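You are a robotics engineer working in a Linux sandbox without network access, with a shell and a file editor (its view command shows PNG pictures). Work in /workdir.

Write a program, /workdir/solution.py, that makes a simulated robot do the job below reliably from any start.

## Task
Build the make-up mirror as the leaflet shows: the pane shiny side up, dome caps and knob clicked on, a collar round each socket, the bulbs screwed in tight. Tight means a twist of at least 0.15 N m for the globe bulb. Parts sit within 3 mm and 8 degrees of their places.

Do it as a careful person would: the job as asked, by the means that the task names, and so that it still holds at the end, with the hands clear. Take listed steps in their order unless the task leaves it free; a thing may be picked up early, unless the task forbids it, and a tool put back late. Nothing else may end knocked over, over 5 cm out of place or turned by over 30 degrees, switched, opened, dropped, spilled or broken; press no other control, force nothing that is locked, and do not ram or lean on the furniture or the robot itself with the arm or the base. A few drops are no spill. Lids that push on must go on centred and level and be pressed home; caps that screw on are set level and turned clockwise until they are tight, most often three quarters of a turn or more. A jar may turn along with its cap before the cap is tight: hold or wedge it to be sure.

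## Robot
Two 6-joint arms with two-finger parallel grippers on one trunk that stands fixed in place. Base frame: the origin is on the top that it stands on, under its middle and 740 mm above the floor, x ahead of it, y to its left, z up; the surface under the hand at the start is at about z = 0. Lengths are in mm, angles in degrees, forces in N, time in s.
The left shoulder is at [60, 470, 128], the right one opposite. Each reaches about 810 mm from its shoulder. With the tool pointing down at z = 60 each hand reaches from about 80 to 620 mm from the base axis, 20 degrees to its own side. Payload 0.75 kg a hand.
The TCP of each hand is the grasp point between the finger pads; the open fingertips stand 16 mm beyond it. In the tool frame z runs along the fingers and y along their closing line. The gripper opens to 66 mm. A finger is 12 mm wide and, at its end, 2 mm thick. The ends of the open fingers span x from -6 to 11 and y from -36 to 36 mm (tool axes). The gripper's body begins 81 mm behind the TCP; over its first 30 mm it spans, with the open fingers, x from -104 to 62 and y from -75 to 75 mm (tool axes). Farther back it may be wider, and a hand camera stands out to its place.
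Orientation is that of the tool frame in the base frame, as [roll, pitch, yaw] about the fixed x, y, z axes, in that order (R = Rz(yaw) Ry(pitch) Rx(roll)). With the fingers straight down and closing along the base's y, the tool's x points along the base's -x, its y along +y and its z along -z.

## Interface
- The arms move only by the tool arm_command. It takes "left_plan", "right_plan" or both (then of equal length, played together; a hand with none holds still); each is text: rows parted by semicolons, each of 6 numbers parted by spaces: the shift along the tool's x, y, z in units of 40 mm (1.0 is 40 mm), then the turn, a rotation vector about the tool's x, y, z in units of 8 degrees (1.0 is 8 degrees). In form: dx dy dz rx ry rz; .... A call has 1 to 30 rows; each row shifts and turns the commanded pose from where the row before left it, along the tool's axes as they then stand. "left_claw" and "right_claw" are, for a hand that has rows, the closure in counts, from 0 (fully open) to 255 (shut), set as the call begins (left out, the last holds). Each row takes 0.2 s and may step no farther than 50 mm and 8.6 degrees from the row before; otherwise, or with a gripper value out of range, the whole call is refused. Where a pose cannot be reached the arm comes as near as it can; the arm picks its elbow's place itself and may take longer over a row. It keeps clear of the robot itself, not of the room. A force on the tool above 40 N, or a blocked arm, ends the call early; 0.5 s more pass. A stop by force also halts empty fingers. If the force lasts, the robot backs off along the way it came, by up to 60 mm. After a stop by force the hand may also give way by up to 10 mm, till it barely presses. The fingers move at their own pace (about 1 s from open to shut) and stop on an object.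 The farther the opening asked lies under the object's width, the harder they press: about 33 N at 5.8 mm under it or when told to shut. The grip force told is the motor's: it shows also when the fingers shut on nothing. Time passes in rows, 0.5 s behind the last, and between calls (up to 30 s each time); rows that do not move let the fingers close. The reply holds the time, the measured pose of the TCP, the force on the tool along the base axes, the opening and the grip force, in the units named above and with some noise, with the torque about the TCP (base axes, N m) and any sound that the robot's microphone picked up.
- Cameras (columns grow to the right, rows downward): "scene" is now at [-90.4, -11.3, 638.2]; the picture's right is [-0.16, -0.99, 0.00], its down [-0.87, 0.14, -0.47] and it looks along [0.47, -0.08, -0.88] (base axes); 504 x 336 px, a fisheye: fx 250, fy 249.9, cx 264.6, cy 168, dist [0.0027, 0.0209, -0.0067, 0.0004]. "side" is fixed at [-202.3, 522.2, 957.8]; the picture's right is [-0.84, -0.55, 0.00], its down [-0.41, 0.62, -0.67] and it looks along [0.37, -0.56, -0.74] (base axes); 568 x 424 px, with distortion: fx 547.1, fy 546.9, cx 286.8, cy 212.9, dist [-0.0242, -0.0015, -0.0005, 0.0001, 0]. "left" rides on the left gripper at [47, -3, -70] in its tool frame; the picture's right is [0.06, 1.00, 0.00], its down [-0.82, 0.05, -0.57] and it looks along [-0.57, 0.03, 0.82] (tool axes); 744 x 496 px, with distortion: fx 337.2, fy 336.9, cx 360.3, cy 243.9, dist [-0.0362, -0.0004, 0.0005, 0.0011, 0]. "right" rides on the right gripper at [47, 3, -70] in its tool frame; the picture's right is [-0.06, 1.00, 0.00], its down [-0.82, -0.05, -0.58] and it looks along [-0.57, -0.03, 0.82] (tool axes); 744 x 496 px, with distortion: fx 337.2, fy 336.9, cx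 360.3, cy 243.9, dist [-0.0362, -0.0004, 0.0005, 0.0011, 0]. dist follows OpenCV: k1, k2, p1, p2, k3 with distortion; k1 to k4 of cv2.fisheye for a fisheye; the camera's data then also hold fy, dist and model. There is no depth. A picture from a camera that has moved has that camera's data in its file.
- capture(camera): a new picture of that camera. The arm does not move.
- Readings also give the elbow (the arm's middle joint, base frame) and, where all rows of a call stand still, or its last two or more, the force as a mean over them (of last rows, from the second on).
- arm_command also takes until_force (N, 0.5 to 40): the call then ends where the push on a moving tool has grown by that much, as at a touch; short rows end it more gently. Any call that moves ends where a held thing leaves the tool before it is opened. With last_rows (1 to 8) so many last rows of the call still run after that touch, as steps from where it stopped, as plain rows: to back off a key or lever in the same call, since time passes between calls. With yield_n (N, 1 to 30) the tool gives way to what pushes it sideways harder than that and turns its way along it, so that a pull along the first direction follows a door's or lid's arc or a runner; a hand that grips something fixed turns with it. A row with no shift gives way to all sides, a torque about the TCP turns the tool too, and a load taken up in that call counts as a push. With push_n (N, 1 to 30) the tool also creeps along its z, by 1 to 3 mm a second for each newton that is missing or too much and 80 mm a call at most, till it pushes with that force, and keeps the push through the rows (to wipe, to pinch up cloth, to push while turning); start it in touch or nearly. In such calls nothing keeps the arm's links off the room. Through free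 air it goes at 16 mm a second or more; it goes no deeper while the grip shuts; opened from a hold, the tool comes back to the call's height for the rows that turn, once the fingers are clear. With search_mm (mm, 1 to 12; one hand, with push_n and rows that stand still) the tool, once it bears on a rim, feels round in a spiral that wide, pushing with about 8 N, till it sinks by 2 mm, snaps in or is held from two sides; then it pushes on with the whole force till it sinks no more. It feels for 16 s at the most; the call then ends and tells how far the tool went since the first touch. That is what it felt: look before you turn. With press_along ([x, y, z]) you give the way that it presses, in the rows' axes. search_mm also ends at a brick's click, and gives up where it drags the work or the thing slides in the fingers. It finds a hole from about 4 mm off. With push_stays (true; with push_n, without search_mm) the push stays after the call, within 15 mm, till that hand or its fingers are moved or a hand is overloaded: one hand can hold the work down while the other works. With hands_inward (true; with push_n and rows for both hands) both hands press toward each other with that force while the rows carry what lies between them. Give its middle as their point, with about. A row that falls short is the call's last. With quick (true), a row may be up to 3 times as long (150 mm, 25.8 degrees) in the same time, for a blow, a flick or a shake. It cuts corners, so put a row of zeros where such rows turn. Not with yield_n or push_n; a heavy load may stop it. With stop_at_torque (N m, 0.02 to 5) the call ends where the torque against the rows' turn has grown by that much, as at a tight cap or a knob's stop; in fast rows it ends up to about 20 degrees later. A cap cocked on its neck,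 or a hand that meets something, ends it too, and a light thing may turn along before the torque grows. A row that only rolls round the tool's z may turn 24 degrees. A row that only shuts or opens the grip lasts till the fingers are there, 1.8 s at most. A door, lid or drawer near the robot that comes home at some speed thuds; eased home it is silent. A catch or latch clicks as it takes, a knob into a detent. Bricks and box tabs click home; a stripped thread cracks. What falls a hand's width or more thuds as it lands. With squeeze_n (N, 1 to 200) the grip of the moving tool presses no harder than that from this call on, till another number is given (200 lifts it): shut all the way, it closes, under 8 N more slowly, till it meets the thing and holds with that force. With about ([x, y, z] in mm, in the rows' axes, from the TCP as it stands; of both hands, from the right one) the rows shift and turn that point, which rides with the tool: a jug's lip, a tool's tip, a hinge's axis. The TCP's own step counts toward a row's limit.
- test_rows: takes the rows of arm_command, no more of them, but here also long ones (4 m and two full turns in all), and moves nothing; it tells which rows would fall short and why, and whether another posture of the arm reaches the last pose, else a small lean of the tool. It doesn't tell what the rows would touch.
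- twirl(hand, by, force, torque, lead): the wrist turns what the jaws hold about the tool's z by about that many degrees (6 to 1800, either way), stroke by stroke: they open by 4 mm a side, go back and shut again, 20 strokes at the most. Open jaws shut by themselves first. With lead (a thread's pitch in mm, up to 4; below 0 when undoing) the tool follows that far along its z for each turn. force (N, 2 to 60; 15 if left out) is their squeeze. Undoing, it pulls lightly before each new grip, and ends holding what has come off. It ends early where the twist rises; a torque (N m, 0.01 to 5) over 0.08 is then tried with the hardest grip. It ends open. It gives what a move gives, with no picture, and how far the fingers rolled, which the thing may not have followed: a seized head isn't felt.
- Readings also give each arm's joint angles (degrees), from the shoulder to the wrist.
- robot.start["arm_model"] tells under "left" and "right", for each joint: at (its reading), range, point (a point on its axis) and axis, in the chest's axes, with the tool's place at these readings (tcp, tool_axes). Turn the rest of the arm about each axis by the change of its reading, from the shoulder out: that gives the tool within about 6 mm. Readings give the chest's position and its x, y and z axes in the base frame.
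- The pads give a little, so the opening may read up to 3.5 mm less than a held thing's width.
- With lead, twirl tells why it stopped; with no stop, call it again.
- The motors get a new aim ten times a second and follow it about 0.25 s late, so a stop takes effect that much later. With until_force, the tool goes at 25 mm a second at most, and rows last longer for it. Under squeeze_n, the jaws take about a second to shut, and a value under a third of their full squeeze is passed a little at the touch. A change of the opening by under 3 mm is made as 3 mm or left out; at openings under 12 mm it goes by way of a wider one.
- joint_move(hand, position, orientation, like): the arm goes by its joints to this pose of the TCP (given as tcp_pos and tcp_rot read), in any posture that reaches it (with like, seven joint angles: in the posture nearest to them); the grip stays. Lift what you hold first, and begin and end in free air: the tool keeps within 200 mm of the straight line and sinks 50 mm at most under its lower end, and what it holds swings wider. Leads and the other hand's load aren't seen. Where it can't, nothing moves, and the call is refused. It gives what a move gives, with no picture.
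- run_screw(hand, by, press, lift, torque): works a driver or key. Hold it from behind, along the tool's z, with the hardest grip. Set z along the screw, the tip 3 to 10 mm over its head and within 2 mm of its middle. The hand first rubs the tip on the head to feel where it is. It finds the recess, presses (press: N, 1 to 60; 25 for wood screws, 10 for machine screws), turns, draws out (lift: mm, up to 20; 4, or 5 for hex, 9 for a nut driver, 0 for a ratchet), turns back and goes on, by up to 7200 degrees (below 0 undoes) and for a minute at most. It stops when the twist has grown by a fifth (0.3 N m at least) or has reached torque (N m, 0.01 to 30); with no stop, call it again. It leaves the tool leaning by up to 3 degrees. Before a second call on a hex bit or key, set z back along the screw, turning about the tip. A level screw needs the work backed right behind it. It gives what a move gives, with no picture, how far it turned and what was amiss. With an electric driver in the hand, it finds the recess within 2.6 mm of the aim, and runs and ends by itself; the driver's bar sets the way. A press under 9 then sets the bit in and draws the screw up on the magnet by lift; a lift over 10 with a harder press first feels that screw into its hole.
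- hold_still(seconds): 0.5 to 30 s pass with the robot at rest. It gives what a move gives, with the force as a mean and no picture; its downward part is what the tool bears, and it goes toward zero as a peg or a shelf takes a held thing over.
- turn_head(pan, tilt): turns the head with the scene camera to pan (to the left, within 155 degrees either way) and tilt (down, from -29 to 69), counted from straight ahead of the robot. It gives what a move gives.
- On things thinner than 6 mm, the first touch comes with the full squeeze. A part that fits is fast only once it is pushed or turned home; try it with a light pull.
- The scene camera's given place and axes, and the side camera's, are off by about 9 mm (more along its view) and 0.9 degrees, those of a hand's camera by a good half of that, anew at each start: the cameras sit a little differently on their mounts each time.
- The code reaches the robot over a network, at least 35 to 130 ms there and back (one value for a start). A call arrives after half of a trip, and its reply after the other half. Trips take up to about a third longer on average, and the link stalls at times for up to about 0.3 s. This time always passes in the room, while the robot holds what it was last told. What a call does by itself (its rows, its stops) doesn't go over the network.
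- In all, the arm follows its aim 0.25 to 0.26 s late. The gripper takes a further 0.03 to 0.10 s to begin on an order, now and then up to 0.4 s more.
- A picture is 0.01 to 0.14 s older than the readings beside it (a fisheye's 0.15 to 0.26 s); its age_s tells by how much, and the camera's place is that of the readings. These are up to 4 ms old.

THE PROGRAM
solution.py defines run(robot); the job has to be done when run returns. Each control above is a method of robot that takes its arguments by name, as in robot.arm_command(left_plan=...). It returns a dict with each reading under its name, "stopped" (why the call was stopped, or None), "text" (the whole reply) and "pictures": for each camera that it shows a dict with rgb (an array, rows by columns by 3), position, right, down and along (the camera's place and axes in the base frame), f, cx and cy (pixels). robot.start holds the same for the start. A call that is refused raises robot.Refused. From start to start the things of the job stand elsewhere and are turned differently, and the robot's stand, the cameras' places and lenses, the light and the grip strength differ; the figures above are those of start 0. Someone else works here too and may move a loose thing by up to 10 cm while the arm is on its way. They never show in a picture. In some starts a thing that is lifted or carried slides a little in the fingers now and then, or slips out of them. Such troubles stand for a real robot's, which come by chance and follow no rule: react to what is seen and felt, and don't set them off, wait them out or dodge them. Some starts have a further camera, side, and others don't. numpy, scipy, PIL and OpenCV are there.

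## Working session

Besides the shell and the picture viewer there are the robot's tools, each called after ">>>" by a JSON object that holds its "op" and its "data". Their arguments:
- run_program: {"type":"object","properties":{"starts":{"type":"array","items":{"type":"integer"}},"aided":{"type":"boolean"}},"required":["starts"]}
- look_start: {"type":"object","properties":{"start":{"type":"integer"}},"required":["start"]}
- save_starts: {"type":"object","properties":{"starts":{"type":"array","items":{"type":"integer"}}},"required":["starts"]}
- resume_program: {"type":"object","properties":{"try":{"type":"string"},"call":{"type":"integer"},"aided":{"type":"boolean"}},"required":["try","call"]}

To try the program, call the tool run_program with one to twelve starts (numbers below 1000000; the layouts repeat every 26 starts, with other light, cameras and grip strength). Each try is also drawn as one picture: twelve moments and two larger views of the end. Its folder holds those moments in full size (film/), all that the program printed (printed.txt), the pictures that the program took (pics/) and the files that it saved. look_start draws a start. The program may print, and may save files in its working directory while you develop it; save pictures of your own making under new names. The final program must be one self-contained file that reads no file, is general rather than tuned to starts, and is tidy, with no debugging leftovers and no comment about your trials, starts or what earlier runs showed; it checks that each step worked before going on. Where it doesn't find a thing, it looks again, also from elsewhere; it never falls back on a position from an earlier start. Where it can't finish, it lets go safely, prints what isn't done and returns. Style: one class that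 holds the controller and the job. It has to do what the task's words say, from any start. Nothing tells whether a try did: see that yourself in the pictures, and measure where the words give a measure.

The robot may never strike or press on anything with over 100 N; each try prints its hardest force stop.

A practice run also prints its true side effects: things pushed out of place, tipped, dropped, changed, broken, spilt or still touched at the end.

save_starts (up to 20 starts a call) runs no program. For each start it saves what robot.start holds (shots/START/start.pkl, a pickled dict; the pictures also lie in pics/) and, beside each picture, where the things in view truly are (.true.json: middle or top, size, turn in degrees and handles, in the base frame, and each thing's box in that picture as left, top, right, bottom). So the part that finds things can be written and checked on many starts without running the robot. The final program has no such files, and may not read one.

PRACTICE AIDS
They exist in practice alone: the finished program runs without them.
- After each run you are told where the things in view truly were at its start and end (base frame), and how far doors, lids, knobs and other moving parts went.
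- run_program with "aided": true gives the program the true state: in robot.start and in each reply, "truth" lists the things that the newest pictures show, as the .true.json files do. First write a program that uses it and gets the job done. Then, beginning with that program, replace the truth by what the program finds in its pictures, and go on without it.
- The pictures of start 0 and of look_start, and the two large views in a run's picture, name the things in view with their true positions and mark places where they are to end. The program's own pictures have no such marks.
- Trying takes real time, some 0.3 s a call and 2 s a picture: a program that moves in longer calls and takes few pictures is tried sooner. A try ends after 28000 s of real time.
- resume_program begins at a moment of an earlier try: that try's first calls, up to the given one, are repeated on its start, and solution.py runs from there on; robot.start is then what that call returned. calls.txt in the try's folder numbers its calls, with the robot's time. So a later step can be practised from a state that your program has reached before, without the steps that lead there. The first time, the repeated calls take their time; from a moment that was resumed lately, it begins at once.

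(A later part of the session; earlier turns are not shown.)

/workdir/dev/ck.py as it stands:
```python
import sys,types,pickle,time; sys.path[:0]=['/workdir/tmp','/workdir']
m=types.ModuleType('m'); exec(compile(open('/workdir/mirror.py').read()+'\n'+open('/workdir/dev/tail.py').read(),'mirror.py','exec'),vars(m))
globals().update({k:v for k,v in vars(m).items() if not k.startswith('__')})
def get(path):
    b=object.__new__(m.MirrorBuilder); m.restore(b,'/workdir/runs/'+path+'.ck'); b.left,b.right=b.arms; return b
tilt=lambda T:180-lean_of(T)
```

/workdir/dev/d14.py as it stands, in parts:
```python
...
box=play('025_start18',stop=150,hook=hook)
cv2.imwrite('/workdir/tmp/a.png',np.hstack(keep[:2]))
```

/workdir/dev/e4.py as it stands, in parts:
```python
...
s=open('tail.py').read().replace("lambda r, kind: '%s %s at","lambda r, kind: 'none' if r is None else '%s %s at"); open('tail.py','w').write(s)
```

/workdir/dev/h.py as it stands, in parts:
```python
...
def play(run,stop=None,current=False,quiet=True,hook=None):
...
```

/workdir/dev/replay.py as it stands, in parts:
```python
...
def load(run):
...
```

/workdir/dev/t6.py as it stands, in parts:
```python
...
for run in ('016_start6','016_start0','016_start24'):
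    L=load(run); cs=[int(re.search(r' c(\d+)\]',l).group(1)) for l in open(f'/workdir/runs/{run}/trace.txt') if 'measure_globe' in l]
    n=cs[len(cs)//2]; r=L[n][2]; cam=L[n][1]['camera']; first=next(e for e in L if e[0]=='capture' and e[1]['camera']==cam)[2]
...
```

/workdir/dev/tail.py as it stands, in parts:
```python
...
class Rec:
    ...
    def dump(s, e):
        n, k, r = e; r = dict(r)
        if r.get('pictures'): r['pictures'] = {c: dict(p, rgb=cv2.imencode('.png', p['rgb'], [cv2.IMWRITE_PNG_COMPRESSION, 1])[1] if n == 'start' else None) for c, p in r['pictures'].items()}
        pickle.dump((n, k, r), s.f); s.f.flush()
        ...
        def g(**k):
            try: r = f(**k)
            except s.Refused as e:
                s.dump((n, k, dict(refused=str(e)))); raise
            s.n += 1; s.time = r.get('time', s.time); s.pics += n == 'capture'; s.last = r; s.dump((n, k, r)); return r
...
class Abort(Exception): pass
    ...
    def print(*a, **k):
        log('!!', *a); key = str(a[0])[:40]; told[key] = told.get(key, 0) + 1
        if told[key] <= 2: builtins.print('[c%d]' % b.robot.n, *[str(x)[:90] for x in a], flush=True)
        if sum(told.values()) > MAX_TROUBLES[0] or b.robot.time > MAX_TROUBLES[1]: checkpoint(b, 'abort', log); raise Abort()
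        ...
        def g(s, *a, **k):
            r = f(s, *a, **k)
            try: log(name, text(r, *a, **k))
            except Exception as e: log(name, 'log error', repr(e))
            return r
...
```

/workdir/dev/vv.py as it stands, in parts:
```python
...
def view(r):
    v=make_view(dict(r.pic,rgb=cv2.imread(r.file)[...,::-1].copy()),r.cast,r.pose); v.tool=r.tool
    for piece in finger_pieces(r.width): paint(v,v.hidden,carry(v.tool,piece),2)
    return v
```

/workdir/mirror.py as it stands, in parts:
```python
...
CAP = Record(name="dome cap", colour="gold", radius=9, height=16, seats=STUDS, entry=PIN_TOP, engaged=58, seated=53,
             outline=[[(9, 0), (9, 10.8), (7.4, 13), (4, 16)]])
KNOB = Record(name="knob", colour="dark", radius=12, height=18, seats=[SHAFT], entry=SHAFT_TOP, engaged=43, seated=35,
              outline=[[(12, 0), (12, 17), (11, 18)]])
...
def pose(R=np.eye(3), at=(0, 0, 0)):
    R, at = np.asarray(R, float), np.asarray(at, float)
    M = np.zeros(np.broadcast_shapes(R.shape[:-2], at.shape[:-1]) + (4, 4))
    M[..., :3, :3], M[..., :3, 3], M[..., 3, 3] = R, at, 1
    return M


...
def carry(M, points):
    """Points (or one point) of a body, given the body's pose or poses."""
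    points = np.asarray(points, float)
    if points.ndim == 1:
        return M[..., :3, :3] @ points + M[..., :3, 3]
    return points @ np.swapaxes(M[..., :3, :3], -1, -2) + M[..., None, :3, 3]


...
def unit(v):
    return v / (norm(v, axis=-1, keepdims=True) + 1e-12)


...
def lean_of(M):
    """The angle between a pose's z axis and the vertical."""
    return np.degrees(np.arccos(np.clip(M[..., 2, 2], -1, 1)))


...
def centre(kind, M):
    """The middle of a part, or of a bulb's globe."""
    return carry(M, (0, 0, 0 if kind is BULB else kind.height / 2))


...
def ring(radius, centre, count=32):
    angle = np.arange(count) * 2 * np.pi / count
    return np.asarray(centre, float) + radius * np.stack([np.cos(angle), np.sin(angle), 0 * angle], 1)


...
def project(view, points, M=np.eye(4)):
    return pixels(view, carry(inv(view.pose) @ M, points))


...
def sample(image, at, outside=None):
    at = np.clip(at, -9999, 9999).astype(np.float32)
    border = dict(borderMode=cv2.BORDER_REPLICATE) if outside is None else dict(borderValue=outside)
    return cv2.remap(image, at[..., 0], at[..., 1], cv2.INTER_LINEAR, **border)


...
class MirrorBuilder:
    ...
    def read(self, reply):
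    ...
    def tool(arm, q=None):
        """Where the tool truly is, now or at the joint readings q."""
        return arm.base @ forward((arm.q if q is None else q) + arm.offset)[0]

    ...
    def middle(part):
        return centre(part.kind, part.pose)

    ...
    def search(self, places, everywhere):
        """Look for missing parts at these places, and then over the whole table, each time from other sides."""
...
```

>>> {"op": "run_program", "data": {"starts": [27,29,32,35,40,45]}}

```text
start 27: the program ran to its end; ended at 2203 s after 1207 calls; force stops 0; side effects: none; picture: runs/026_start27/film.png
truly, at the start (base frame, mm): mirror frame middle [345.0, 100.0, 31.0], turned -90.0 degrees; mirror pane middle [434.0, 449.0, 33.0], turned -85.0 degrees; socket collar middle [266.0, -381.0, 8.0], turned -10.0 degrees; socket collar middle [341.0, -366.0, 8.0], turned -5.0 degrees; socket collar middle [254.0, -274.0, 8.0], turned -91.0 degrees; socket collar middle [78.0, -106.0, 8.0], turned -66.0 degrees; socket collar middle [164.0, -56.0, 8.0], turned -103.0 degrees; socket collar middle [160.0, -141.0, 8.0], turned -11.0 degrees; dome cap middle [306.0, 508.0, 8.0], turned 159.0 degrees; dome cap middle [51.0, 203.0, 8.0], turned 99.0 degrees; dome cap middle [308.0, 337.0, 8.0], turned 113.0 degrees; dome cap middle [225.0, 331.0, 8.0], turned 40.0 degrees; dimmer knob middle [269.0, 434.0, 9.0], turned 116.0 degrees; globe bulb middle [625.0, -198.0, 18.0], turned -80.0 degrees; globe bulb middle [329.0, -264.0, 18.0], turned -101.0 degrees; globe bulb middle [230.0, -158.0, 18.0], turned 120.0 degrees
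truly, at the end (base frame, mm): mirror frame middle [344.0, 101.0, 31.0], turned -90.0 degrees; mirror pane middle [362.0, 101.0, 51.0], turned -90.0 degrees; socket collar middle [345.0, -29.0, 40.0], turned 39.0 degrees; socket collar middle [264.0, 230.0, 40.0], turned -49.0 degrees; socket collar middle [266.0, -29.0, 40.0], turned -95.0 degrees; socket collar middle [344.0, 231.0, 40.0], turned -50.0 degrees; socket collar middle [424.0, 231.0, 40.0], turned -75.0 degrees; socket collar middle [425.0, -29.0, 40.0], turned -101.0 degrees; dome cap middle [434.0, 35.0, 61.0], turned 72.0 degrees; dome cap middle [292.0, 34.0, 61.0], turned 54.0 degrees; dome cap middle [433.0, 167.0, 61.0], turned 76.0 degrees; dome cap middle [291.0, 166.0, 61.0], turned 29.0 degrees; dimmer knob middle [246.0, 100.0, 44.0], turned 26.0 degrees; globe bulb middle [264.0, 230.0, 74.0], turned -92.0 degrees; globe bulb middle [424.0, 231.0, 74.0], turned 165.0 degrees; globe bulb middle [265.0, -30.0, 74.0], turned -105.0 degrees
[c98] the dome cap has slipped out
[c136] the left arm was stopped: stopped in row 6 (left hand): the held thing left the tool; the 
[c150] the dome cap has slipped out
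[c257] the knob has slipped out
[c313] the collar has slipped out
[c353] the collar has slipped out
[c546] the collar does not enter its seat
[c641] the bulb has slipped out
[c745] the bulb has slipped out
[c1000] the bulb does not enter its seat
[c1207] The mirror is built.

start 29: the program ran to its end; ended at 1712 s after 911 calls; force stops 0; side effects: none; picture: runs/026_start29/film.png
truly, at the start (base frame, mm): mirror frame middle [317.0, 82.0, 31.0], turned -91.0 degrees; mirror pane middle [388.0, 436.0, 33.0], turned -90.0 degrees; socket collar middle [240.0, -228.0, 8.0], turned 172.0 degrees; socket collar middle [494.0, -393.0, 8.0], turned -168.0 degrees; socket collar middle [179.0, -198.0, 8.0], turned 38.0 degrees; socket collar middle [19.0, -219.0, 8.0], turned -42.0 degrees; socket collar middle [261.0, -158.0, 8.0], turned 74.0 degrees; socket collar middle [192.0, -328.0, 8.0], turned -140.0 degrees; dome cap middle [228.0, 397.0, 8.0], turned 82.0 degrees; dome cap middle [59.0, 245.0, 8.0], turned -20.0 degrees; dome cap middle [172.0, 337.0, 8.0], turned 158.0 degrees; dimmer knob middle [286.0, 306.0, 9.0], turned 57.0 degrees; globe bulb middle [99.0, -8.0, 18.0], turned -114.0 degrees; globe bulb middle [370.0, -376.0, 18.0], turned 119.0 degrees; globe bulb middle [94.0, -291.0, 18.0], turned 45.0 degrees; globe bulb middle [417.0, -146.0, 48.0], turned -90.0 degrees
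truly, at the end (base frame, mm): mirror frame middle [316.0, 82.0, 31.0], turned -91.0 degrees; mirror pane middle [333.0, 83.0, 51.0], turned -91.0 degrees; socket collar middle [315.0, -48.0, 40.0], turned -100.0 degrees; socket collar middle [395.0, -48.0, 40.0], turned -127.0 degrees; socket collar middle [397.0, 212.0, 40.0], turned -2.0 degrees; socket collar middle [238.0, 213.0, 40.0], turned -130.0 degrees; socket collar middle [234.0, -47.0, 40.0], turned 63.0 degrees; socket collar middle [318.0, 212.0, 40.0], turned -51.0 degrees; dome cap middle [264.0, 149.0, 61.0], turned 51.0 degrees; dome cap middle [262.0, 17.0, 61.0], turned 68.0 degrees; dome cap middle [406.0, 147.0, 61.0], turned -146.0 degrees; dimmer knob middle [218.0, 83.0, 44.0], turned 4.0 degrees; globe bulb middle [237.0, 213.0, 74.0], turned -77.0 degrees; globe bulb middle [395.0, -48.0, 74.0], turned -136.0 degrees; globe bulb middle [397.0, 212.0, 74.0], turned -6.0 degrees; globe bulb middle [235.0, -47.0, 74.0], turned -74.0 degrees
[c111] the dome cap has slipped out
[c140] the dome cap is no longer where it was
[c161] the dome cap has slipped out
[c286] the knob has slipped out
[c325] the collar has slipped out
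[c363] the collar has slipped out
[c502] the right arm stays 4 mm off its goal
[c512] the right arm stays 3 mm off its goal
[c555] the bulb has slipped out
[c621] the bulb has slipped out
[c911] The mirror is built.

start 32: the program ran to its end; ended at 2015 s after 1124 calls; force stops 0; side effects: none; picture: runs/026_start32/film.png
truly, at the start (base frame, mm): mirror frame middle [345.0, 50.0, 31.0], turned -90.0 degrees; mirror pane middle [415.0, 349.0, 33.0], turned -74.0 degrees; socket collar middle [86.0, -333.0, 8.0], turned -109.0 degrees; socket collar middle [256.0, -173.0, 8.0], turned -25.0 degrees; socket collar middle [159.0, -312.0, 8.0], turned -91.0 degrees; socket collar middle [82.0, -105.0, 8.0], turned 63.0 degrees; socket collar middle [220.0, -270.0, 8.0], turned 169.0 degrees; socket collar middle [268.0, -442.0, 8.0], turned -78.0 degrees; dome cap middle [124.0, 303.0, 8.0], turned 8.0 degrees; dome cap middle [358.0, 253.0, 8.0], turned -151.0 degrees; dome cap middle [530.0, 171.0, 8.0], turned -19.0 degrees; dome cap middle [330.0, 486.0, 8.0], turned -158.0 degrees; dimmer knob middle [507.0, 251.0, 9.0], turned -17.0 degrees; globe bulb middle [321.0, -215.0, 18.0], turned -114.0 degrees; globe bulb middle [625.0, -304.0, 18.0], turned 107.0 degrees; globe bulb middle [96.0, -238.0, 18.0], turned -73.0 degrees
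truly, at the end (base frame, mm): mirror frame middle [345.0, 51.0, 31.0], turned -90.0 degrees; mirror pane middle [363.0, 51.0, 51.0], turned -90.0 degrees; socket collar middle [425.0, 181.0, 40.0], turned -155.0 degrees; socket collar middle [265.0, -79.0, 40.0], turned -25.0 degrees; socket collar middle [265.0, 181.0, 40.0], turned 129.0 degrees; socket collar middle [344.0, 181.0, 40.0], turned -22.0 degrees; socket collar middle [344.0, -80.0, 40.0], turned 158.0 degrees; socket collar middle [425.0, -79.0, 40.0], turned -37.0 degrees; dome cap middle [292.0, -15.0, 61.0], turned 68.0 degrees; dome cap middle [292.0, 117.0, 61.0], turned -171.0 degrees; dome cap middle [434.0, -15.0, 61.0], turned 18.0 degrees; dome cap middle [434.0, 117.0, 61.0], turned 96.0 degrees; dimmer knob middle [247.0, 51.0, 44.0], turned -64.0 degrees; globe bulb middle [265.0, -79.0, 74.0], turned -75.0 degrees; globe bulb middle [425.0, -79.0, 74.0], turned -145.0 degrees; globe bulb middle [345.0, 181.0, 74.0], turned -85.0 degrees
[c126] the dome cap has slipped out
[c163] the dome cap has slipped out
[c248] the dome cap does not enter its seat
[c257] the left arm stays 4 mm off its goal
[c266] the left arm stays 4 mm off its goal
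[c274] the left arm stays 5 mm off its goal
[c394] the knob has slipped out
[c445] the collar has slipped out
[c485] the collar has slipped out
[c676] the right arm stays 4 mm off its goal
[c684] the right arm stays 6 mm off its goal
[c696] the bulb has slipped out
[c778] the bulb has slipped out
[c782] the bulb is no longer where it was
[c1124] The mirror is built.

start 35: the program ran to its end; ended at 850 s after 494 calls; force stops 1, the hardest at 40 N; side effects: none; picture: runs/026_start35/film.png
truly, at the start (base frame, mm): mirror frame middle [346.0, -27.0, 31.0], turned -88.0 degrees; mirror pane middle [369.0, 302.0, 33.0], turned -79.0 degrees; socket collar middle [161.0, -153.0, 8.0], turned -11.0 degrees; socket collar middle [239.0, -293.0, 8.0], turned 127.0 degrees; socket collar middle [232.0, -508.0, 8.0], turned -91.0 degrees; socket collar middle [103.0, -217.0, 8.0], turned -122.0 degrees; socket collar middle [83.0, -334.0, 8.0], turned -155.0 degrees; socket collar middle [320.0, -502.0, 8.0], turned 50.0 degrees; dome cap middle [228.0, 296.0, 8.0], turned 85.0 degrees; dome cap middle [132.0, 132.0, 8.0], turned 131.0 degrees; dome cap middle [44.0, 122.0, 8.0], turned -154.0 degrees; dimmer knob middle [202.0, 382.0, 9.0], turned 53.0 degrees; globe bulb middle [589.0, -399.0, 18.0], turned -180.0 degrees; globe bulb middle [393.0, -370.0, 48.0], turned -90.0 degrees; globe bulb middle [417.0, -555.0, 18.0], turned -132.0 degrees; globe bulb middle [467.0, -296.0, 48.0], turned -90.0 degrees
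truly, at the end (base frame, mm): mirror frame middle [341.0, -30.0, 31.0], turned -89.0 degrees; mirror pane middle [358.0, -29.0, 51.0], turned -89.0 degrees; socket collar middle [161.0, -153.0, 8.0], turned -11.0 degrees; socket collar middle [239.0, -293.0, 8.0], turned 127.0 degrees; socket collar middle [232.0, -508.0, 8.0], turned -91.0 degrees; socket collar middle [103.0, -217.0, 8.0], turned -122.0 degrees; socket collar middle [83.0, -334.0, 8.0], turned -155.0 degrees; socket collar middle [320.0, -502.0, 8.0], turned 50.0 degrees; dome cap middle [72.0, 333.0, 9.0], turned -16.0 degrees; dome cap middle [431.0, -94.0, 62.0], turned 29.0 degrees; dome cap middle [289.0, -97.0, 61.0], turned -56.0 degrees; dome cap middle [287.0, 35.0, 61.0], turned -94.0 degrees; dimmer knob middle [202.0, 382.0, 9.0], turned 53.0 degrees; globe bulb middle [589.0, -399.0, 18.0], turned -180.0 degrees; globe bulb middle [393.0, -370.0, 48.0], turned -90.0 degrees; globe bulb middle [417.0, -555.0, 18.0], turned -132.0 degrees
[c105] the dome cap has slipped out
[c172] the dome cap has slipped out
[c328] the dome cap is not home in its seat
[c335] the right arm was stopped: stopped in row 5 (right hand): the held thing left the tool; th
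[c345] the right arm was stopped: stopped in row 6 (right hand): the held thing left the tool; th
[c494] Not fitted: 2 dome cap, 1 knob, 6 collar, 6 bulb

start 40: the program ran to its end; ended at 2030 s after 1110 calls; force stops 0; side effects: none; picture: runs/026_start40/film.png
truly, at the start (base frame, mm): mirror frame middle [375.0, 165.0, 31.0], turned 99.0 degrees; mirror pane middle [507.0, 475.0, 33.0], turned -82.0 degrees; socket collar middle [315.0, -112.0, 8.0], turned 137.0 degrees; socket collar middle [551.0, -113.0, 8.0], turned 166.0 degrees; socket collar middle [162.0, -256.0, 8.0], turned -99.0 degrees; socket collar middle [149.0, -179.0, 8.0], turned -122.0 degrees; socket collar middle [177.0, -22.0, 8.0], turned 163.0 degrees; dome cap middle [319.0, 665.0, 8.0], turned -173.0 degrees; dome cap middle [117.0, 252.0, 8.0], turned -29.0 degrees; dome cap middle [108.0, 95.0, 8.0], turned 158.0 degrees; dome cap middle [297.0, 430.0, 8.0], turned 155.0 degrees; dimmer knob middle [303.0, 577.0, 9.0], turned 173.0 degrees; globe bulb middle [606.0, -251.0, 18.0], turned -89.0 degrees; globe bulb middle [230.0, -140.0, 18.0], turned -76.0 degrees; globe bulb middle [310.0, -255.0, 18.0], turned -79.0 degrees; globe bulb middle [467.0, -96.0, 48.0], turned -90.0 degrees
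truly, at the end (base frame, mm): mirror frame middle [373.0, 166.0, 31.0], turned 99.0 degrees; mirror pane middle [356.0, 162.0, 51.0], turned -81.0 degrees; socket collar middle [315.0, 24.0, 40.0], turned 146.0 degrees; socket collar middle [353.0, 294.0, 40.0], turned -73.0 degrees; socket collar middle [432.0, 307.0, 40.0], turned -147.0 degrees; socket collar middle [275.0, 282.0, 40.0], turned 55.0 degrees; socket collar middle [473.0, 50.0, 40.0], turned 51.0 degrees; socket collar middle [394.0, 37.0, 40.0], turned -154.0 degrees; dome cap middle [436.0, 109.0, 61.0], turned -165.0 degrees; dome cap middle [296.0, 87.0, 61.0], turned 173.0 degrees; dome cap middle [415.0, 240.0, 61.0], turned -152.0 degrees; dimmer knob middle [470.0, 181.0, 44.0], turned 114.0 degrees; globe bulb middle [353.0, 294.0, 74.0], turned -70.0 degrees; globe bulb middle [274.0, 282.0, 74.0], turned -57.0 degrees; globe bulb middle [394.0, 38.0, 74.0], turned -166.0 degrees; globe bulb middle [473.0, 50.0, 74.0], turned -79.0 degrees
[c97] the dome cap has slipped out
[c109] the left arm was stopped: stopped in row 7 (left hand): the held thing left the tool; the 
[c165] the dome cap has slipped out
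[c284] the knob has slipped out
[c323] the collar has slipped out
[c364] the collar has slipped out
[c629] the bulb has slipped out
[c703] the bulb has slipped out
[c1005] a bulb is not to be found
[c1110] The mirror is built.

start 45: the program ran to its end; ended at 2406 s after 1308 calls; force stops 0; side effects: none; picture: runs/026_start45/film.png
truly, at the start (base frame, mm): mirror frame middle [334.0, 31.0, 31.0], turned -90.0 degrees; mirror pane middle [384.0, 397.0, 33.0], turned -85.0 degrees; socket collar middle [309.0, -259.0, 8.0], turned 16.0 degrees; socket collar middle [217.0, -187.0, 8.0], turned 95.0 degrees; socket collar middle [64.0, -333.0, 8.0], turned -175.0 degrees; socket collar middle [295.0, -198.0, 8.0], turned -84.0 degrees; socket collar middle [516.0, 51.0, 8.0], turned -13.0 degrees; socket collar middle [352.0, -470.0, 8.0], turned 57.0 degrees; dome cap middle [161.0, 355.0, 8.0], turned -166.0 degrees; dome cap middle [505.0, 187.0, 8.0], turned -37.0 degrees; dome cap middle [165.0, 163.0, 8.0], turned -81.0 degrees; dome cap middle [121.0, 220.0, 8.0], turned 170.0 degrees; dimmer knob middle [511.0, 265.0, 9.0], turned 106.0 degrees; globe bulb middle [311.0, -321.0, 18.0], turned 142.0 degrees; globe bulb middle [238.0, -449.0, 18.0], turned -10.0 degrees; globe bulb middle [78.0, -196.0, 18.0], turned -51.0 degrees
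truly, at the end (base frame, mm): 
[c104] the dome cap has slipped out
[c125] the left arm stays 3 mm off its goal
[c134] the left arm stays 4 mm off its goal
[c143] the left arm stays 4 mm off its goal
[c189] the dome cap has slipped out
[c323] the knob has slipped out
[c401] the knob does not enter its seat
[c478] the knob does not enter its seat
[c1308] Not fitted: 1 knob, 6 collar, 6 bulb
```

```bash
cd /workdir; cat dev/tr.sh; W=170 dev/tr.sh 026_start35 100 400 'settle\|track\|measure_frame\|glance 330\|glance 400\|search bulb' | cut -c1-175 | head -120
```

```text
#!/bin/bash
# tr.sh run from to [exclude]
X=${4:-settle\\|roll\\|search}
awk -v a=$2 -v b=$3 '{split($2,c,"[c\\]]"); if (c[2]+0>=a && c[2]+0<=b) print}' /workdir/runs/$1/trace.txt | grep -v "^\[[0-9]* c[0-9]*\] \($X\)" | sed 's/the \(right\|left\) tool went since the first touch//; s/stopped in row//; s/  */ /g; s/^\[[0-9]* /[/' | cut -c1-${W:-125}
[c100] pick True w 17.0
[c101] DROP dome cap [234.13 298.87 54.5 ] 9.209656595052396
[c105] !! the dome cap has slipped out
[c112] glance 220 bulb(448,-539,23|71) bulb(215,-380,23|98) bulb(410,-367,66) bulb(483,-292,66|2) bulb(641,-485,21|70) bulb(624,-394,22|73) coll(117,-216,-0) coll(255,-29
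[c112] plan dome cap left at [194. 99. -0.] lean 0 tilt 0 cost 1.7 
[c119] pick True w 16.8
[c121] measure_grip [ 4.93 0.02 18.67] [-0.02 0. -1. ]
[c127] press 3 [ 0.37 -0.6 60.21] F [ 0.92 -1.68 7.01] w 16.8 
[c137] press 3 [ 0.2 -0.77 60.27] F [-0.4 1.23 7.52] w 16.8 
[c146] press 3 [ 0.72 -1.9 61.71] F [ 1.33 -2.52 7.85] w 16.8 
[c156] press 3 [ 0.08 -0.29 53.95] F [-0.65 0.3 6.04] w 16.8 
[c158] click True [-0.18 -0.18 51.52]
[c160] insert DONE seat 0
[c160] plan dome cap left at [143. 132. -0.] lean 0 tilt 16 cost 2.4 
[c168] pick True w 16.8
[c168] DROP dome cap [142.25 130.68 53.71] 0.4548377777399328
[c172] !! the dome cap has slipped out
[c175] plan dome cap left at [136. 99. 0.] lean 0 tilt 24 cost 3.0 
[c177] pick False w 38.1
[c177] plan dome cap left at [ 53. 121. -0.] lean 0 tilt 32 cost 4.6 
[c184] pick True w 16.8
[c186] measure_grip [ 9.41 0.13 19.84] [-0.54 -0. -0.84]
[c196] press 3 [ 0.57 -1.43 56.23] F [ 0.45 -0.96 6.45] w 16.8 
[c197] press 4 [ 0.7 -1.17 52.54] F [ 0.09 -0.39 8.25] w 16.8 heard: snap
[c198] click True [ 0.7 -1.17 52.54]
[c200] insert DONE seat 2
[c200] plan dome cap left at [140. 97. 17.] lean 180 tilt 40 cost 13.4 relay [530. 340. 9.]
[c206] pick True w 16.8
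[c207] DROP dome cap [141.64 97.61 48.69] 156.87688990555725
[c211] !! the dome cap has slipped out
[c216] glance 220 bulb(448,-539,23|71) bulb(215,-380,23|98) bulb(410,-367,66) bulb(483,-292,66|2) bulb(641,-485,21|70) bulb(624,-394,22|73) coll(117,-216,-0) coll(255,-29
[c216] plan dome cap left at [147. 102. 1.] lean 0 tilt 16 cost 2.3 
[c218] pick False w 38.1
[c218] plan dome cap left at [147. 102. 17.] lean 180 tilt 40 cost 13.2 relay [530. 460. 9.]
[c225] pick True w 17.2
[c227] measure_grip [6.23 0.23 8.58] [-0.58 0. 0.82]
[c230] press 1.5 [ 85.25 415.71 17.47] F [-2.54 -0.53 1.42] w 17.2 
[c235] glance 220 bulb(448,-539,23|71) bulb(215,-380,23|98) bulb(410,-367,66) bulb(483,-292,66|2) bulb(641,-485,21|70) bulb(624,-394,22|73) coll(117,-216,-0) coll(255,-29
[c235] plan dome cap left at [531. 438. 1.] lean 0 tilt 8 cost 1.2 
[c241] pick True w 17.0
[c243] measure_grip [-1.66 0.44 20.11] [ 0.62 -0. -0.79]
[c243] insert DONE seat 1
[c245] measure_grip [-2.54 0.26 19.38] [ 0.97 -0. -0.23]
[c245] insert DONE seat 3
[c247] measure_grip [-2.95 0.28 20.18] [ 0.97 -0. -0.24]
[c250] press 1.5 [ 85.6 355.49 15.58] F [-0.99 -0.02 1.53] w 17.0 
[c253] plan dome cap left at [533. 406. 17.] lean 180 tilt 48 cost 12.8 relay [370. 580. 9.]
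[c259] pick True w 16.8
[c261] measure_grip [0.12 0.12 6.63] [ 0.77 -0. 0.64]
[c264] press 1.5 [-73.28 533.81 14.01] F [ 3.74 -0.86 0.89] w 16.8 
[c269] glance 220 bulb(448,-539,23|71) bulb(215,-380,23|98) bulb(410,-367,66) bulb(483,-292,66|2) bulb(641,-485,21|70) bulb(624,-394,22|73) coll(117,-216,-0) coll(255,-29
[c269] plan dome cap left at [373. 579. 9.] lean 90 tilt 48 cost 5.3 
[c275] pick True w 16.8
[c277] measure_grip [-3.7 0.42 24.58] [ 0.63 -0.01 -0.78]
[c286] press 3 [ 0.8 -1.32 55.37] F [ 2.18 -3.84 5.91] w 16.8 
[c288] click False [ 0.12 -0.4 49.41]
[c301] press 3 [450.91 -86.26 88.69] F [ 0.69 -1.56 1.34] w 0.0 
[c308] click False [448.88 -82.93 88.7 ]
[c309] inspect dome cap 3 done False
[c309] insert DONE seat 3
[c318] press 3 [450.16 -78.01 86.32] F [4.09 3.66 1.87] w 0.0 
[c325] click False [450.06 -77.99 86.35]
[c326] inspect dome cap 3 done False
[c328] !! the dome cap is not home in its seat
[c329] plan dome cap right at [450. -85. 52.] lean 1 tilt 0 cost 0.3 
[c335] !! the right arm was stopped: 5 (right hand): the held thing left the tool; the commanded pose is now the measured one
[c338] plan dome cap right at [449. -88. 53.] lean 0 tilt 0 cost 0.3 
[c345] !! the right arm was stopped: 6 (right hand): the held thing left the tool; the commanded pose is now the measured one
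[c348] plan dome cap right at [451. -86. 53.] lean 0 tilt 0 cost 0.4 
[c355] !! the right arm was stopped: 5 (right hand): the held thing left the tool; the commanded pose is now the measured one
[c358] plan dome cap right at [450. -87. 53.] lean 0 tilt 0 cost 0.4 
[c364] !! the right arm was stopped: 6 (right hand): the held thing left the tool; the commanded pose is now the measured one
[c367] plan dome cap right at [452. -85. 53.] lean 0 tilt 0 cost 0.8 
[c374] !! the right arm was stopped: 5 (right hand): the held thing left the tool; the commanded pose is now the measured one
[c377] plan dome cap right at [452. -85. 53.] lean 0 tilt 0 cost 0.9 
[c384] !! the right arm was stopped: 6 (right hand): the held thing left the tool; the commanded pose is now the measured one
[c387] plan dome cap right at [453. -83. 53.] lean 0 tilt 0 cost 0.4 
[c395] !! the right arm was stopped: 5 (right hand): the held thing left the tool; the commanded pose is now the measured one
[c398] plan dome cap right at [451. -85. 53.] lean 0 tilt 0 cost 0.4 
```

```bash
cd /workdir/dev; export OMP_NUM_THREADS=1; cat b4.py; python b4.py 026_start35 278 336 | cut -c1-200; W=170 ./tr.sh 026_start35 276 330 'glance\|search' | grep "track\|measure_fr"
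```

```text
from replay import *
import re
L=load(sys.argv[1])
for n in range(int(sys.argv[2]),int(sys.argv[3])):
    name,k,r=L[n]
    if name!='arm_command': print(n,name); continue
    a='left' if 'left_plan' in k else 'right'
    rows=np.array([[float(x) for x in row.split()] for row in k[a+'_plan'].split(';')])
    t=[l for l in r['text'].split('\n') if not re.match(r'(left|right)[_ ](tcp|force|ft|grip|grasp|joint|elbow|mean)|chest|head|time',l)]
    print(n,len(rows),(rows.sum(0)[:3]*40).round(1),{x:y for x,y in k.items() if 'plan' not in x and x!='press_along'},r[a+'_tcp_pos'],r[a+'_force'],r[a+'_gripper_width'],' '.join(t)[:170])
278 4 [ 0.1 -2.2  7.6] {} [429.3, -75.8, 93.0] [-11.5, 17.7, -1.1] 16.8 
279 6 [ 1.5  1.9 -0.4] {} [431.2, -76.5, 87.9] [-4.7, 8.7, -2.6] 16.8 
280 5 [-0.6  1.3  0.2] {} [429.5, -78.7, 88.0] [2.1, -2.5, -0.2] 16.8 
281 5 [-0.6 -0.7  0.2] {} [429.2, -78.4, 87.3] [1.0, -0.8, -0.9] 16.8 
282 5 [-0.1 -0.6  0. ] {} [429.9, -76.3, 87.1] [-6.5, 13.7, -2.8] 16.8 
283 5 [0.4 0.9 0.3] {} [429.4, -78.7, 88.1] [-1.0, 0.5, -1.0] 16.8 
284 5 [-0.6 -0.7  0.3] {} [429.5, -78.2, 87.5] [-0.6, 0.3, -0.7] 16.8 
285 5 [-11.1  -2.3  11. ] {} [429.3, -77.2, 81.6] [1.9, -4.8, 4.2] 16.8 
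286 8 [0. 0. 0.] {'push_n': 3} [430.5, -78.8, 78.3] [2.5, -4.9, 7.0] 16.8 
287 3 [-14.   -1.1   7.5] {} [429.9, -77.9, 72.4] [4.4, -4.7, 5.6] 16.8 
288 2 [13.6  1.2 -8.1] {} [429.9, -78.0, 72.4] [0.1, 0.7, 4.2] 16.8 
289 1 [0. 0. 0.] {'left_claw': 139} [429.1, -77.2, 70.6] [3.1, -4.9, 4.2] 29.8 
290 5 [ 44.8   5.6 -51.2] {} [429.8, -76.4, 113.2] [1.8, -2.0, -7.0] 29.8 
291 capture
292 26 [70.3 47.7 19.8] {'left_claw': 255} [437.4, -86.2, 119.5] [-10.3, 14.5, -1.4] 0.0 
293 7 [11.3  2.2 13.8] {} [440.7, -84.4, 92.7] [-5.0, 5.8, -1.9] 0.0 
294 5 [-0.2 -1.6 -0.9] {} [440.3, -86.0, 92.7] [13.8, -20.3, 3.1] 0.0 heard: snap
295 5 [ 0.3 -0.8 -1.4] {} [437.8, -85.8, 93.2] [11.6, -15.4, 0.1] 0.0 
296 5 [-0.4  0.7 -0.5] {} [437.6, -85.6, 93.3] [8.8, -13.3, 0.0] 0.0 
297 5 [-0.5  0.7 -0.4] {} [437.6, -85.5, 93.7] [10.2, -14.4, 1.7] 0.0 
298 5 [-0.4  0.7 -0.1] {} [437.6, -84.3, 94.1] [-7.6, 10.7, -5.3] 0.0 
299 5 [-0.7  0.3  0.5] {} [439.6, -85.9, 95.8] [2.3, -3.0, -0.3] 0.0 
300 5 [ 1.4 -0.3  0.5] {} [438.3, -84.2, 93.0] [-3.4, 4.4, -2.9] 0.0 
301 4 [0. 0. 0.] {'push_n': 3} [440.3, -87.0, 93.0] [11.0, -14.1, 6.3] 0.0 
302 3 [12.9  1.   8.2] {} [440.0, -86.6, 92.6] [13.3, -18.9, 9.7] 0.0 
303 3 [7.6 0.6 5. ] {} [439.2, -85.5, 92.3] [12.8, -18.2, 13.5] 0.0 
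304 3 [7.5 0.5 5. ] {} [437.0, -82.5, 92.0] [4.8, -6.4, 15.9] 0.0 
305 3 [7.5 0.5 5.1] {} [436.9, -82.5, 91.9] [0.7, -1.6, 16.3] 0.0 
306 3 [7.4 0.5 5.1] {} [436.3, -82.0, 91.3] [6.2, -8.3, 21.3] 0.0 
307 3 [7.4 0.5 5.1] {} [436.0, -81.2, 90.7] [1.6, -2.6, 23.1] 0.0 
308 7 [-49.3  -3.4 -34.9] {} [438.2, -83.7, 92.9] [-11.4, 15.8, 1.7] 0.0 
309 5 [-26.3  -2.4 -32.8] {} [439.0, -84.0, 112.8] [-0.7, 1.0, -6.6] 0.0 
310 20 [ 312.7  531.5 -355.8] {} [352.6, 529.8, 335.1] [11.1, 2.2, 8.6] 0.0 
311 14 [-410.3   60.   245.9] {'right_claw': 0} [439.9, -119.6, 160.4] [-5.9, -5.3, 1.1] 66.0 
312 capture
313 6 [-20.7  -0.2  55.2] {'right_claw': 255} [435.3, -87.8, 110.0] [-14.6, -13.2, -3.5] 0.0 
314 6 [ 1.  -1.5 14.1] {} [436.9, -88.9, 88.9] [3.5, 4.0, 0.4] 0.0 
315 5 [-0.8  0.2 -1. ] {} [437.3, -87.6, 89.5] [9.9, 10.6, 1.7] 0.0 
316 5 [-0.   0.7 -0.5] {} [436.3, -88.6, 89.9] [2.2, 1.6, -0.7] 0.0 
317 5 [-0.5 -0.3 -0.3] {} [436.8, -88.2, 90.7] [-5.9, -7.5, -4.4] 0.0 
318 4 [0. 0. 0.] {'push_n': 3} [437.9, -87.0, 87.7] [9.0, 7.9, 5.7] 0.0 
319 3 [0.7 1.6 7.4] {} [437.8, -87.1, 87.7] [-8.6, -9.0, 3.5] 0.0 
320 3 [0.4 0.9 4.4] {} [437.8, -87.1, 87.7] [-1.3, -1.1, 9.9] 0.0 
321 3 [0.4 0.9 4.4] {} [437.8, -87.1, 87.7] [-6.4, -7.2, 10.5] 0.0 
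322 3 [0.4 0.9 4.4] {} [437.8, -87.1, 87.6] [-6.5, -6.5, 12.6] 0.0 
323 3 [0.4 0.9 4.4] {} [437.8, -87.2, 87.6] [8.0, 7.4, 22.2] 0.0 
324 3 [0.4 0.9 4.4] {} [437.8, -87.2, 87.6] [8.3, 6.4, 25.9] 0.0 
325 7 [ -2.6  -5.9 -29.6] {} [437.8, -87.0, 87.7] [0.8, 0.5, 3.4] 0.0 
326 5 [ -1.4  -0.  -39.2] {} [437.7, -87.4, 111.7] [1.5, 2.3, -5.7] 0.0 
327 5 [ 29.8   3.7 -46.7] {'right_claw': 0} [446.2, -120.8, 159.9] [16.9, 12.7, 2.7] 66.0 
328 capture
329 5 [ -8.4  -1.8 -28.9] {} [446.3, -121.0, 200.6] [-14.9, -10.2, -6.4] 66.0 
330 5 [-16.3  -1.2  86.6] {'right_claw': 108} [435.1, -89.5, 118.8] [-14.0, -13.7, -4.5] 38.1 
331 capture
332 6 [ 3.3 -1.4 18.2] {} [437.0, -92.4, 95.9] [-8.6, -9.0, -4.6] 38.1 
333 6 [-1.  -1.4 20.8] {} [438.3, -91.2, 75.1] [-0.5, -0.2, -0.3] 38.1 
334 1 [0. 0. 0.] {'squeeze_n': 200, 'right_claw': 255} [437.2, -90.8, 74.6] [-3.7, -3.7, 0.1] 16.8 
335 6 [ -1.2   1.  -49.5] {} [438.8, -90.2, 125.6] [9.7, 9.1, 4.0] 0.0 stopped in row 5 (right hand): the held thing left the tool; the commanded pose is now the measured one
[c277] track n 35 share 0.83 z 77.4 lean 3.2
[c277] measure_frame [358.75 -23.94 0.27] -87.78
[c291] measure_frame [358.98 -23.83 0.18] -87.76
[c312] measure_frame [359.32 -25.09 0.17] -87.66
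[c328] measure_frame [359.87 -24.65 0.57] -87.73
[c328] track n 43 share 0.88 z 52.2 lean 1.3
```

```bash
cd /workdir; W=150 dev/tr.sh 026_start45 100 620 'settle\|track\|measure_frame\|glance\|search' | grep -v "press 3" | head -60
```

```text
[c100] DROP dome cap [487.6 192.14 42.93] 13.756206320798576
[c104] !! the dome cap has slipped out
[c107] plan dome cap left at [463. 216. 0.] lean 0 tilt 0 cost 0.9 
[c109] pick False w 37.8
[c109] plan dome cap left at [462. 213. 5.] lean 13 tilt 0 cost 1.3 
[c116] pick True w 16.6
[c118] measure_grip [ 5.34 -0.38 21.76] [-0.07 0.01 -1. ]
[c125] !! the left arm stays 3 mm off its goal
[c128] measure_grip [ 5.24 -0. 21.1 ] [-0.08 0. -1. ]
[c134] !! the left arm stays 4 mm off its goal
[c137] measure_grip [ 5.19 -0.01 21.29] [-0.1 0. -0.99]
[c143] !! the left arm stays 4 mm off its goal
[c146] measure_grip [ 5.12 0.05 21.21] [-0.09 -0. -1. ]
[c152] !! the left arm stays 4 mm off its goal
[c155] measure_grip [ 4.99 0.12 21.33] [-0.09 -0. -1. ]
[c158] press 1.5 [-20.65 179.32 8.04] F [ 1.23 -0.24 0.56] w 16.6 
[c161] plan dome cap left at [151. 167. 0.] lean 0 tilt 0 cost 1.4 
[c167] pick True w 17.0
[c169] measure_grip [ 3.38 0.02 20.02] [ 0.01 0. -1. ]
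[c175] click True [ 0.12 -0.31 54.11]
[c177] insert DONE seat 0
[c177] plan dome cap left at [108. 223. 1.] lean 0 tilt 8 cost 2.0 
[c184] pick True w 16.6
[c185] DROP dome cap [104.53 222.14 30.49] 5.3819100948503085
[c189] !! the dome cap has slipped out
[c193] plan dome cap left at [146. 359. 0.] lean 0 tilt 24 cost 3.5 
[c200] pick True w 17.0
[c202] measure_grip [-0.83 0.19 19.52] [ 0.42 -0. -0.91]
[c221] press 4 [ 1.09 -2.33 56.01] F [-4.85 5.67 7.87] w 16.6 
[c226] click True [ 0.11 -0.93 50.72]
[c228] insert DONE seat 1
[c228] plan dome cap left at [ 66. 222. 0.] lean 0 tilt 24 cost 3.3 
[c230] pick False w 37.8
[c230] plan dome cap left at [391. 279. 16.] lean 180 tilt 40 cost 12.8 relay [510. 380. 9.]
[c236] pick True w 17.0
[c237] DROP dome cap [391.21 280.05 52.4 ] 171.21186144733983
[c241] !! the dome cap has slipped out
[c244] plan dome cap left at [371. 269. -0.] lean 0 tilt 0 cost 1.4 
[c246] pick False w 38.1
[c246] plan dome cap left at [368. 267. 9.] lean 90 tilt 48 cost 4.1 
[c254] pick True w 16.6
[c256] measure_grip [-3.23 0.45 25.13] [ 0.6 -0. -0.8]
[c258] measure_grip [-1.98 0.27 23.1 ] [ 0.54 -0. -0.84]
[c268] press 4 [ 0.9 -1.78 51.16] F [ 2.07 -2.2 6.77] w 16.6 
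[c271] click True [ 0.15 -1.08 49.56]
[c273] insert DONE seat 3
[c273] plan dome cap left at [ 70. 216. 17.] lean 180 tilt 48 cost 13.6 relay [510. 580. 9.]
[c279] pick True w 17.0
[c281] measure_grip [0.32 0.08 7.78] [0.74 0. 0.67]
[c284] press 1.5 [ 99.71 477.19 14.89] F [-7.07 0.15 -0.12] w 17.0 
[c287] plan dome cap left at [509. 578. 9.] lean 90 tilt 48 cost 5.8 
[c293] pick True w 17.0
[c295] measure_grip [-2.03 0.08 19.57] [ 0.67 0. -0.75]
[c309] click True [ 0.22 0.22 53.08]
[c311] insert DONE seat 2
[c311] checkpoint step3
[c311] plan knob left at [497. 270. -0.] lean 0 tilt 0 cost 1.0 
[c318] pick True w 22.7
[c319] DROP knob [492.67 264.11 41.79] 20.20408397976068
[c323] !! the knob has slipped out
```

```bash
cd /workdir; W=150 dev/tr.sh 026_start45 320 700 'settle\|track\|measure_frame\|glance\|search' | grep -v "press 3" | head -24; cd dev; export OMP_NUM_THREADS=1; cat > d15.py <<'EOF'
from h import *
run,stop=sys.argv[1],int(sys.argv[2]); want=set(map(int,sys.argv[3].split(','))) if len(sys.argv)>3 else None
keep=[]
def crop(m,v,c,txt):
    at=m.project(v,c); s=int(np.clip(7500/norm(c-v.pose[:3,3]),20,70)); im=np.clip(v.image[...,::-1]-6,0,255).astype(np.uint8)
    im=cv2.copyMakeBorder(im,s,s,s,s,0)[int(at[1]):int(at[1])+2*s,int(at[0]):int(at[0])+2*s]
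    im=(255*(cv2.resize(im,(180,180),interpolation=cv2.INTER_CUBIC)/255)**.7).astype(np.uint8); cv2.putText(im,txt,(2,12),0,.42,(0,0,255),1); keep.append(im)
def hook(m,box):
    B=m.MirrorBuilder; f=B.find_again; g=B.measure_grip
    def f2(s,view,part):
        r=f(s,view,part)
        if r.kind is m.CAP or r.kind is m.KNOB: crop(m,view,s.middle(r),'%d lean%.0f'%(box.R.n,m.lean_of(r.pose)))
        return r
    def g2(s,arm,view):
        r=g(s,arm,view)
        if arm.held.kind is m.CAP or arm.held.kind is m.KNOB: crop(m,view,m.centre(arm.held.kind,view.tool@arm.held.grip),'%d held %.1f'%(box.R.n,arm.held.grip[2,2]))
        return r
    B.find_again,B.measure_grip=f2,g2
box=play(run,stop=stop,hook=hook)
keep+=[keep[0]*0]*(-len(keep)%8); cv2.imwrite('/workdir/tmp/a.png',np.vstack([np.hstack(keep[i:i+8]) for i in range(0,len(keep),8)]))
EOF
python d15.py 026_start45 480
```

```text
[c323] !! the knob has slipped out
[c328] plan knob left at [441. 225. -0.] lean 0 tilt 0 cost 1.7 
[c335] pick True w 23.0
[c337] measure_grip [ 4.5 0.03 20.01] [ 0.01 0. -1. ]
[c401] press 4 {'search_mm': 4} [ 3.11 1.57 47. ] F [ 0.32 -0.61 7.82] w 23.0 : [2.2, 1.6, -0.1]
[c401] !! the knob does not enter its seat
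[c404] measure_grip [ 4.55 0.19 20.07] [-0.01 -0. -1. ]
[c478] press 4 {'search_mm': 4} [ 2.08 3.24 47.17] F [ 0.28 -0.54 7.87] w 23.0 : [1.3, 1.9, 0.0]
[c478] !! the knob does not enter its seat
[c481] measure_grip [ 4.68 0.11 19.86] [-0.01 -0. -1. ]
[c543] press 4 {'search_mm': 4} [ 4.74 0.17 47.21] F [-0.09 0.17 7.95] w 23.0 : [2.5, 1.5, -0.1]
[c543] !! the knob does not enter its seat
[c546] measure_grip [ 4.68 0.14 19.87] [-0.02 -0. -1. ]
[c615] press 4 {'search_mm': 4} [-7.77 1.73 47.25] F [0.12 0.25 7.82] w 23.0 : [-9.5, 1.5, -0.1]
[c615] !! the knob does not enter its seat
[c618] measure_grip [ 4.74 0.12 19.7 ] [-0.02 0. -1. ]
[c621] press 1.5 [168.33 244.04 6.42] F [ 1.24 -0.53 1.33] w 23.0 
[c624] plan knob left at [392. 277. 1.] lean 0 tilt 0 cost 0.7 
[c630] pick True w 23.0
[c632] measure_grip [ 4.52 0.15 19.48] [-0.02 -0. -1. ]
[c697] press 4 {'search_mm': 4} [ 3.56 2.05 47.35] F [ 0.16 -0.12 7.83] w 23.0 : [1.8, 1.5, -0.1]
[c697] !! the knob does not enter its seat
[c700] measure_grip [ 4.5 0.12 19.47] [-0.02 -0. -1. ]
```

View /workdir/tmp/a.png

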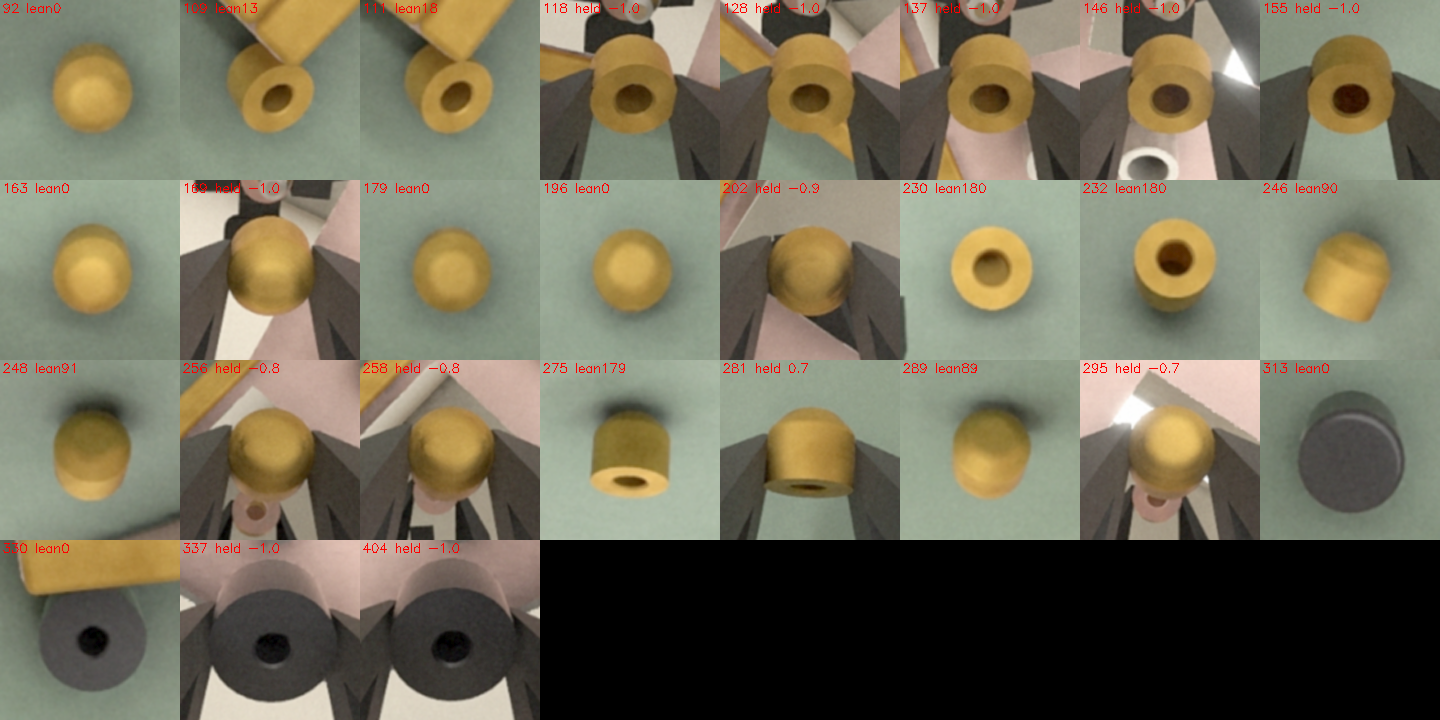

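```bash
cd /workdir/dev; export OMP_NUM_THREADS=1; cat > d16.py <<'EOF'
from h import *
import glob,pickle,re
out=[]
for run in sys.argv[2:]:
    t=open(f'/workdir/runs/{run}/trace.txt').read(); k=re.search(r'c(\d+)\] checkpoint step4',t); stop=int(k[1]) if k else 500
    def hook(m,box):
        B=m.MirrorBuilder; f=B.remember; g=B.measure_grip
        def keep(v,kind,M,how):
            if (kind is m.CAP or kind is m.KNOB) and norm(M[:3,3]-v.pose[:3,3])<420:
                c=m.project(v,m.centre(kind,M)).round().astype(int); s=64
                cut=lambda im,val=0: cv2.copyMakeBorder(im,s,s,s,s,0,value=val)[c[1]:c[1]+2*s,c[0]:c[0]+2*s].copy()
                w=dict(image=cut(v.image),masks={k:cut(v.masks[k]) for k in ('bright',kind.colour)},pose=v.pose,hidden=cut(v.hidden,1),focal=v.focal,centre=v.centre-c+s,lens=v.lens,fisheye=False)
                if w['image'].shape[:2]==(2*s,2*s): out.append((run,box.R.n,how,kind.name,M.copy(),w))
        def f2(s,view,new): keep(view,new.kind,new.pose,'table'); return f(s,view,new)
        def g2(s,arm,view):
            r=g(s,arm,view); keep(view,arm.held.kind,view.tool@arm.held.grip,'held'); return r
        B.remember,B.measure_grip=f2,g2
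    play(run,stop=stop,hook=hook)
pickle.dump(out,open('/workdir/tmp/'+sys.argv[1],'wb')); print(len(out))
EOF
(python d16.py bore1.pkl 026_start{27,29,32,35,40,45} 023_start{75,76,77} & python d16.py bore2.pkl 023_start{78,79,80,81,82,83,84,85,86} 022_start{62,64,66}; wait); rm ../tmp/v79.pkl
```

```text
0
265
```

```bash
cd /workdir/dev; export OMP_NUM_THREADS=1; sed -i 's/m.centre(kind,M)/m.carry(M,(0,0,8))/' d16.py; (python d16.py bore2.pkl 023_start{75,76,77,78,79,80,81,82,83} & python d16.py bore3.pkl 023_start{84,85,86} 022_start{62,63,64,65,66,67}; wait)
cat > d17.py <<'EOF'
from ck import *
D=sum((pickle.load(open(f'/workdir/tmp/bore{i}.pkl','rb')) for i in (1,2,3)),[])
def score(view,kind,M):
    facing=unit(carry(inv(M),view.pose[:3,3])-(0,0,kind.height/2))[2]
    middles=np.array([(x,y,kind.height*(facing>0)) for x in range(-3,4) for y in range(-3,4)])
    hole,face=(sample(view.masks['bright'],project(view,middles[:,None]+ring(r,(0,0,0),12),M)) for r in (2,5.5))
    return facing,np.sort(hole/face,axis=1)[:,-2].min()
R=[]
for run,n,how,name,M,w in D:
    v=Record(**w); kind=CAP if name[0]=='d' else KNOB; f,s=score(v,kind,M); R.append((s,f,norm(M[:3,3]-v.pose[:3,3]),run,n,how,kind,M,v))
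def sheet(R,name):
    keep=[]
    for s,f,d,run,n,how,kind,M,v in R:
        k=int(np.clip(6000/d,14,60)); im=np.clip(v.image[64-k:64+k,64-k:64+k,::-1]-6,0,255)
        im=(255*(cv2.resize(im,(100,100),interpolation=cv2.INTER_CUBIC).clip(0)/255)**.7).clip(0,255).astype(np.uint8); cv2.putText(im,'%.2f %.1f %d'%(s,f,d),(1,10),0,.37,(0,0,255),1); keep.append(im)
    keep+=[keep[0]*0]*(-len(keep)%14); return np.vstack([np.hstack(keep[i:i+14]) for i in range(0,len(keep),14)])
R.sort(key=lambda r:r[0]); print(len(R))
up=[r for r in R if r[1]>.3]; down=[r for r in R if r[1]<-.3]; print(len(up),len(down))
cv2.imwrite('/workdir/tmp/a.png',np.vstack([sheet(up[:70],''),np.zeros((8,1400,3),np.uint8),sheet(down[:56],'')]))
EOF
python d17.py
```

```text
160
189
614
578 19/workdir/dev/d17.py:7: RuntimeWarning: divide by zero encountered in divide
  return facing,np.sort(hole/face,axis=1)[:,-2].min()
/workdir/dev/d17.py:7: RuntimeWarning: invalid value encountered in divide
  return facing,np.sort(hole/face,axis=1)[:,-2].min()
```

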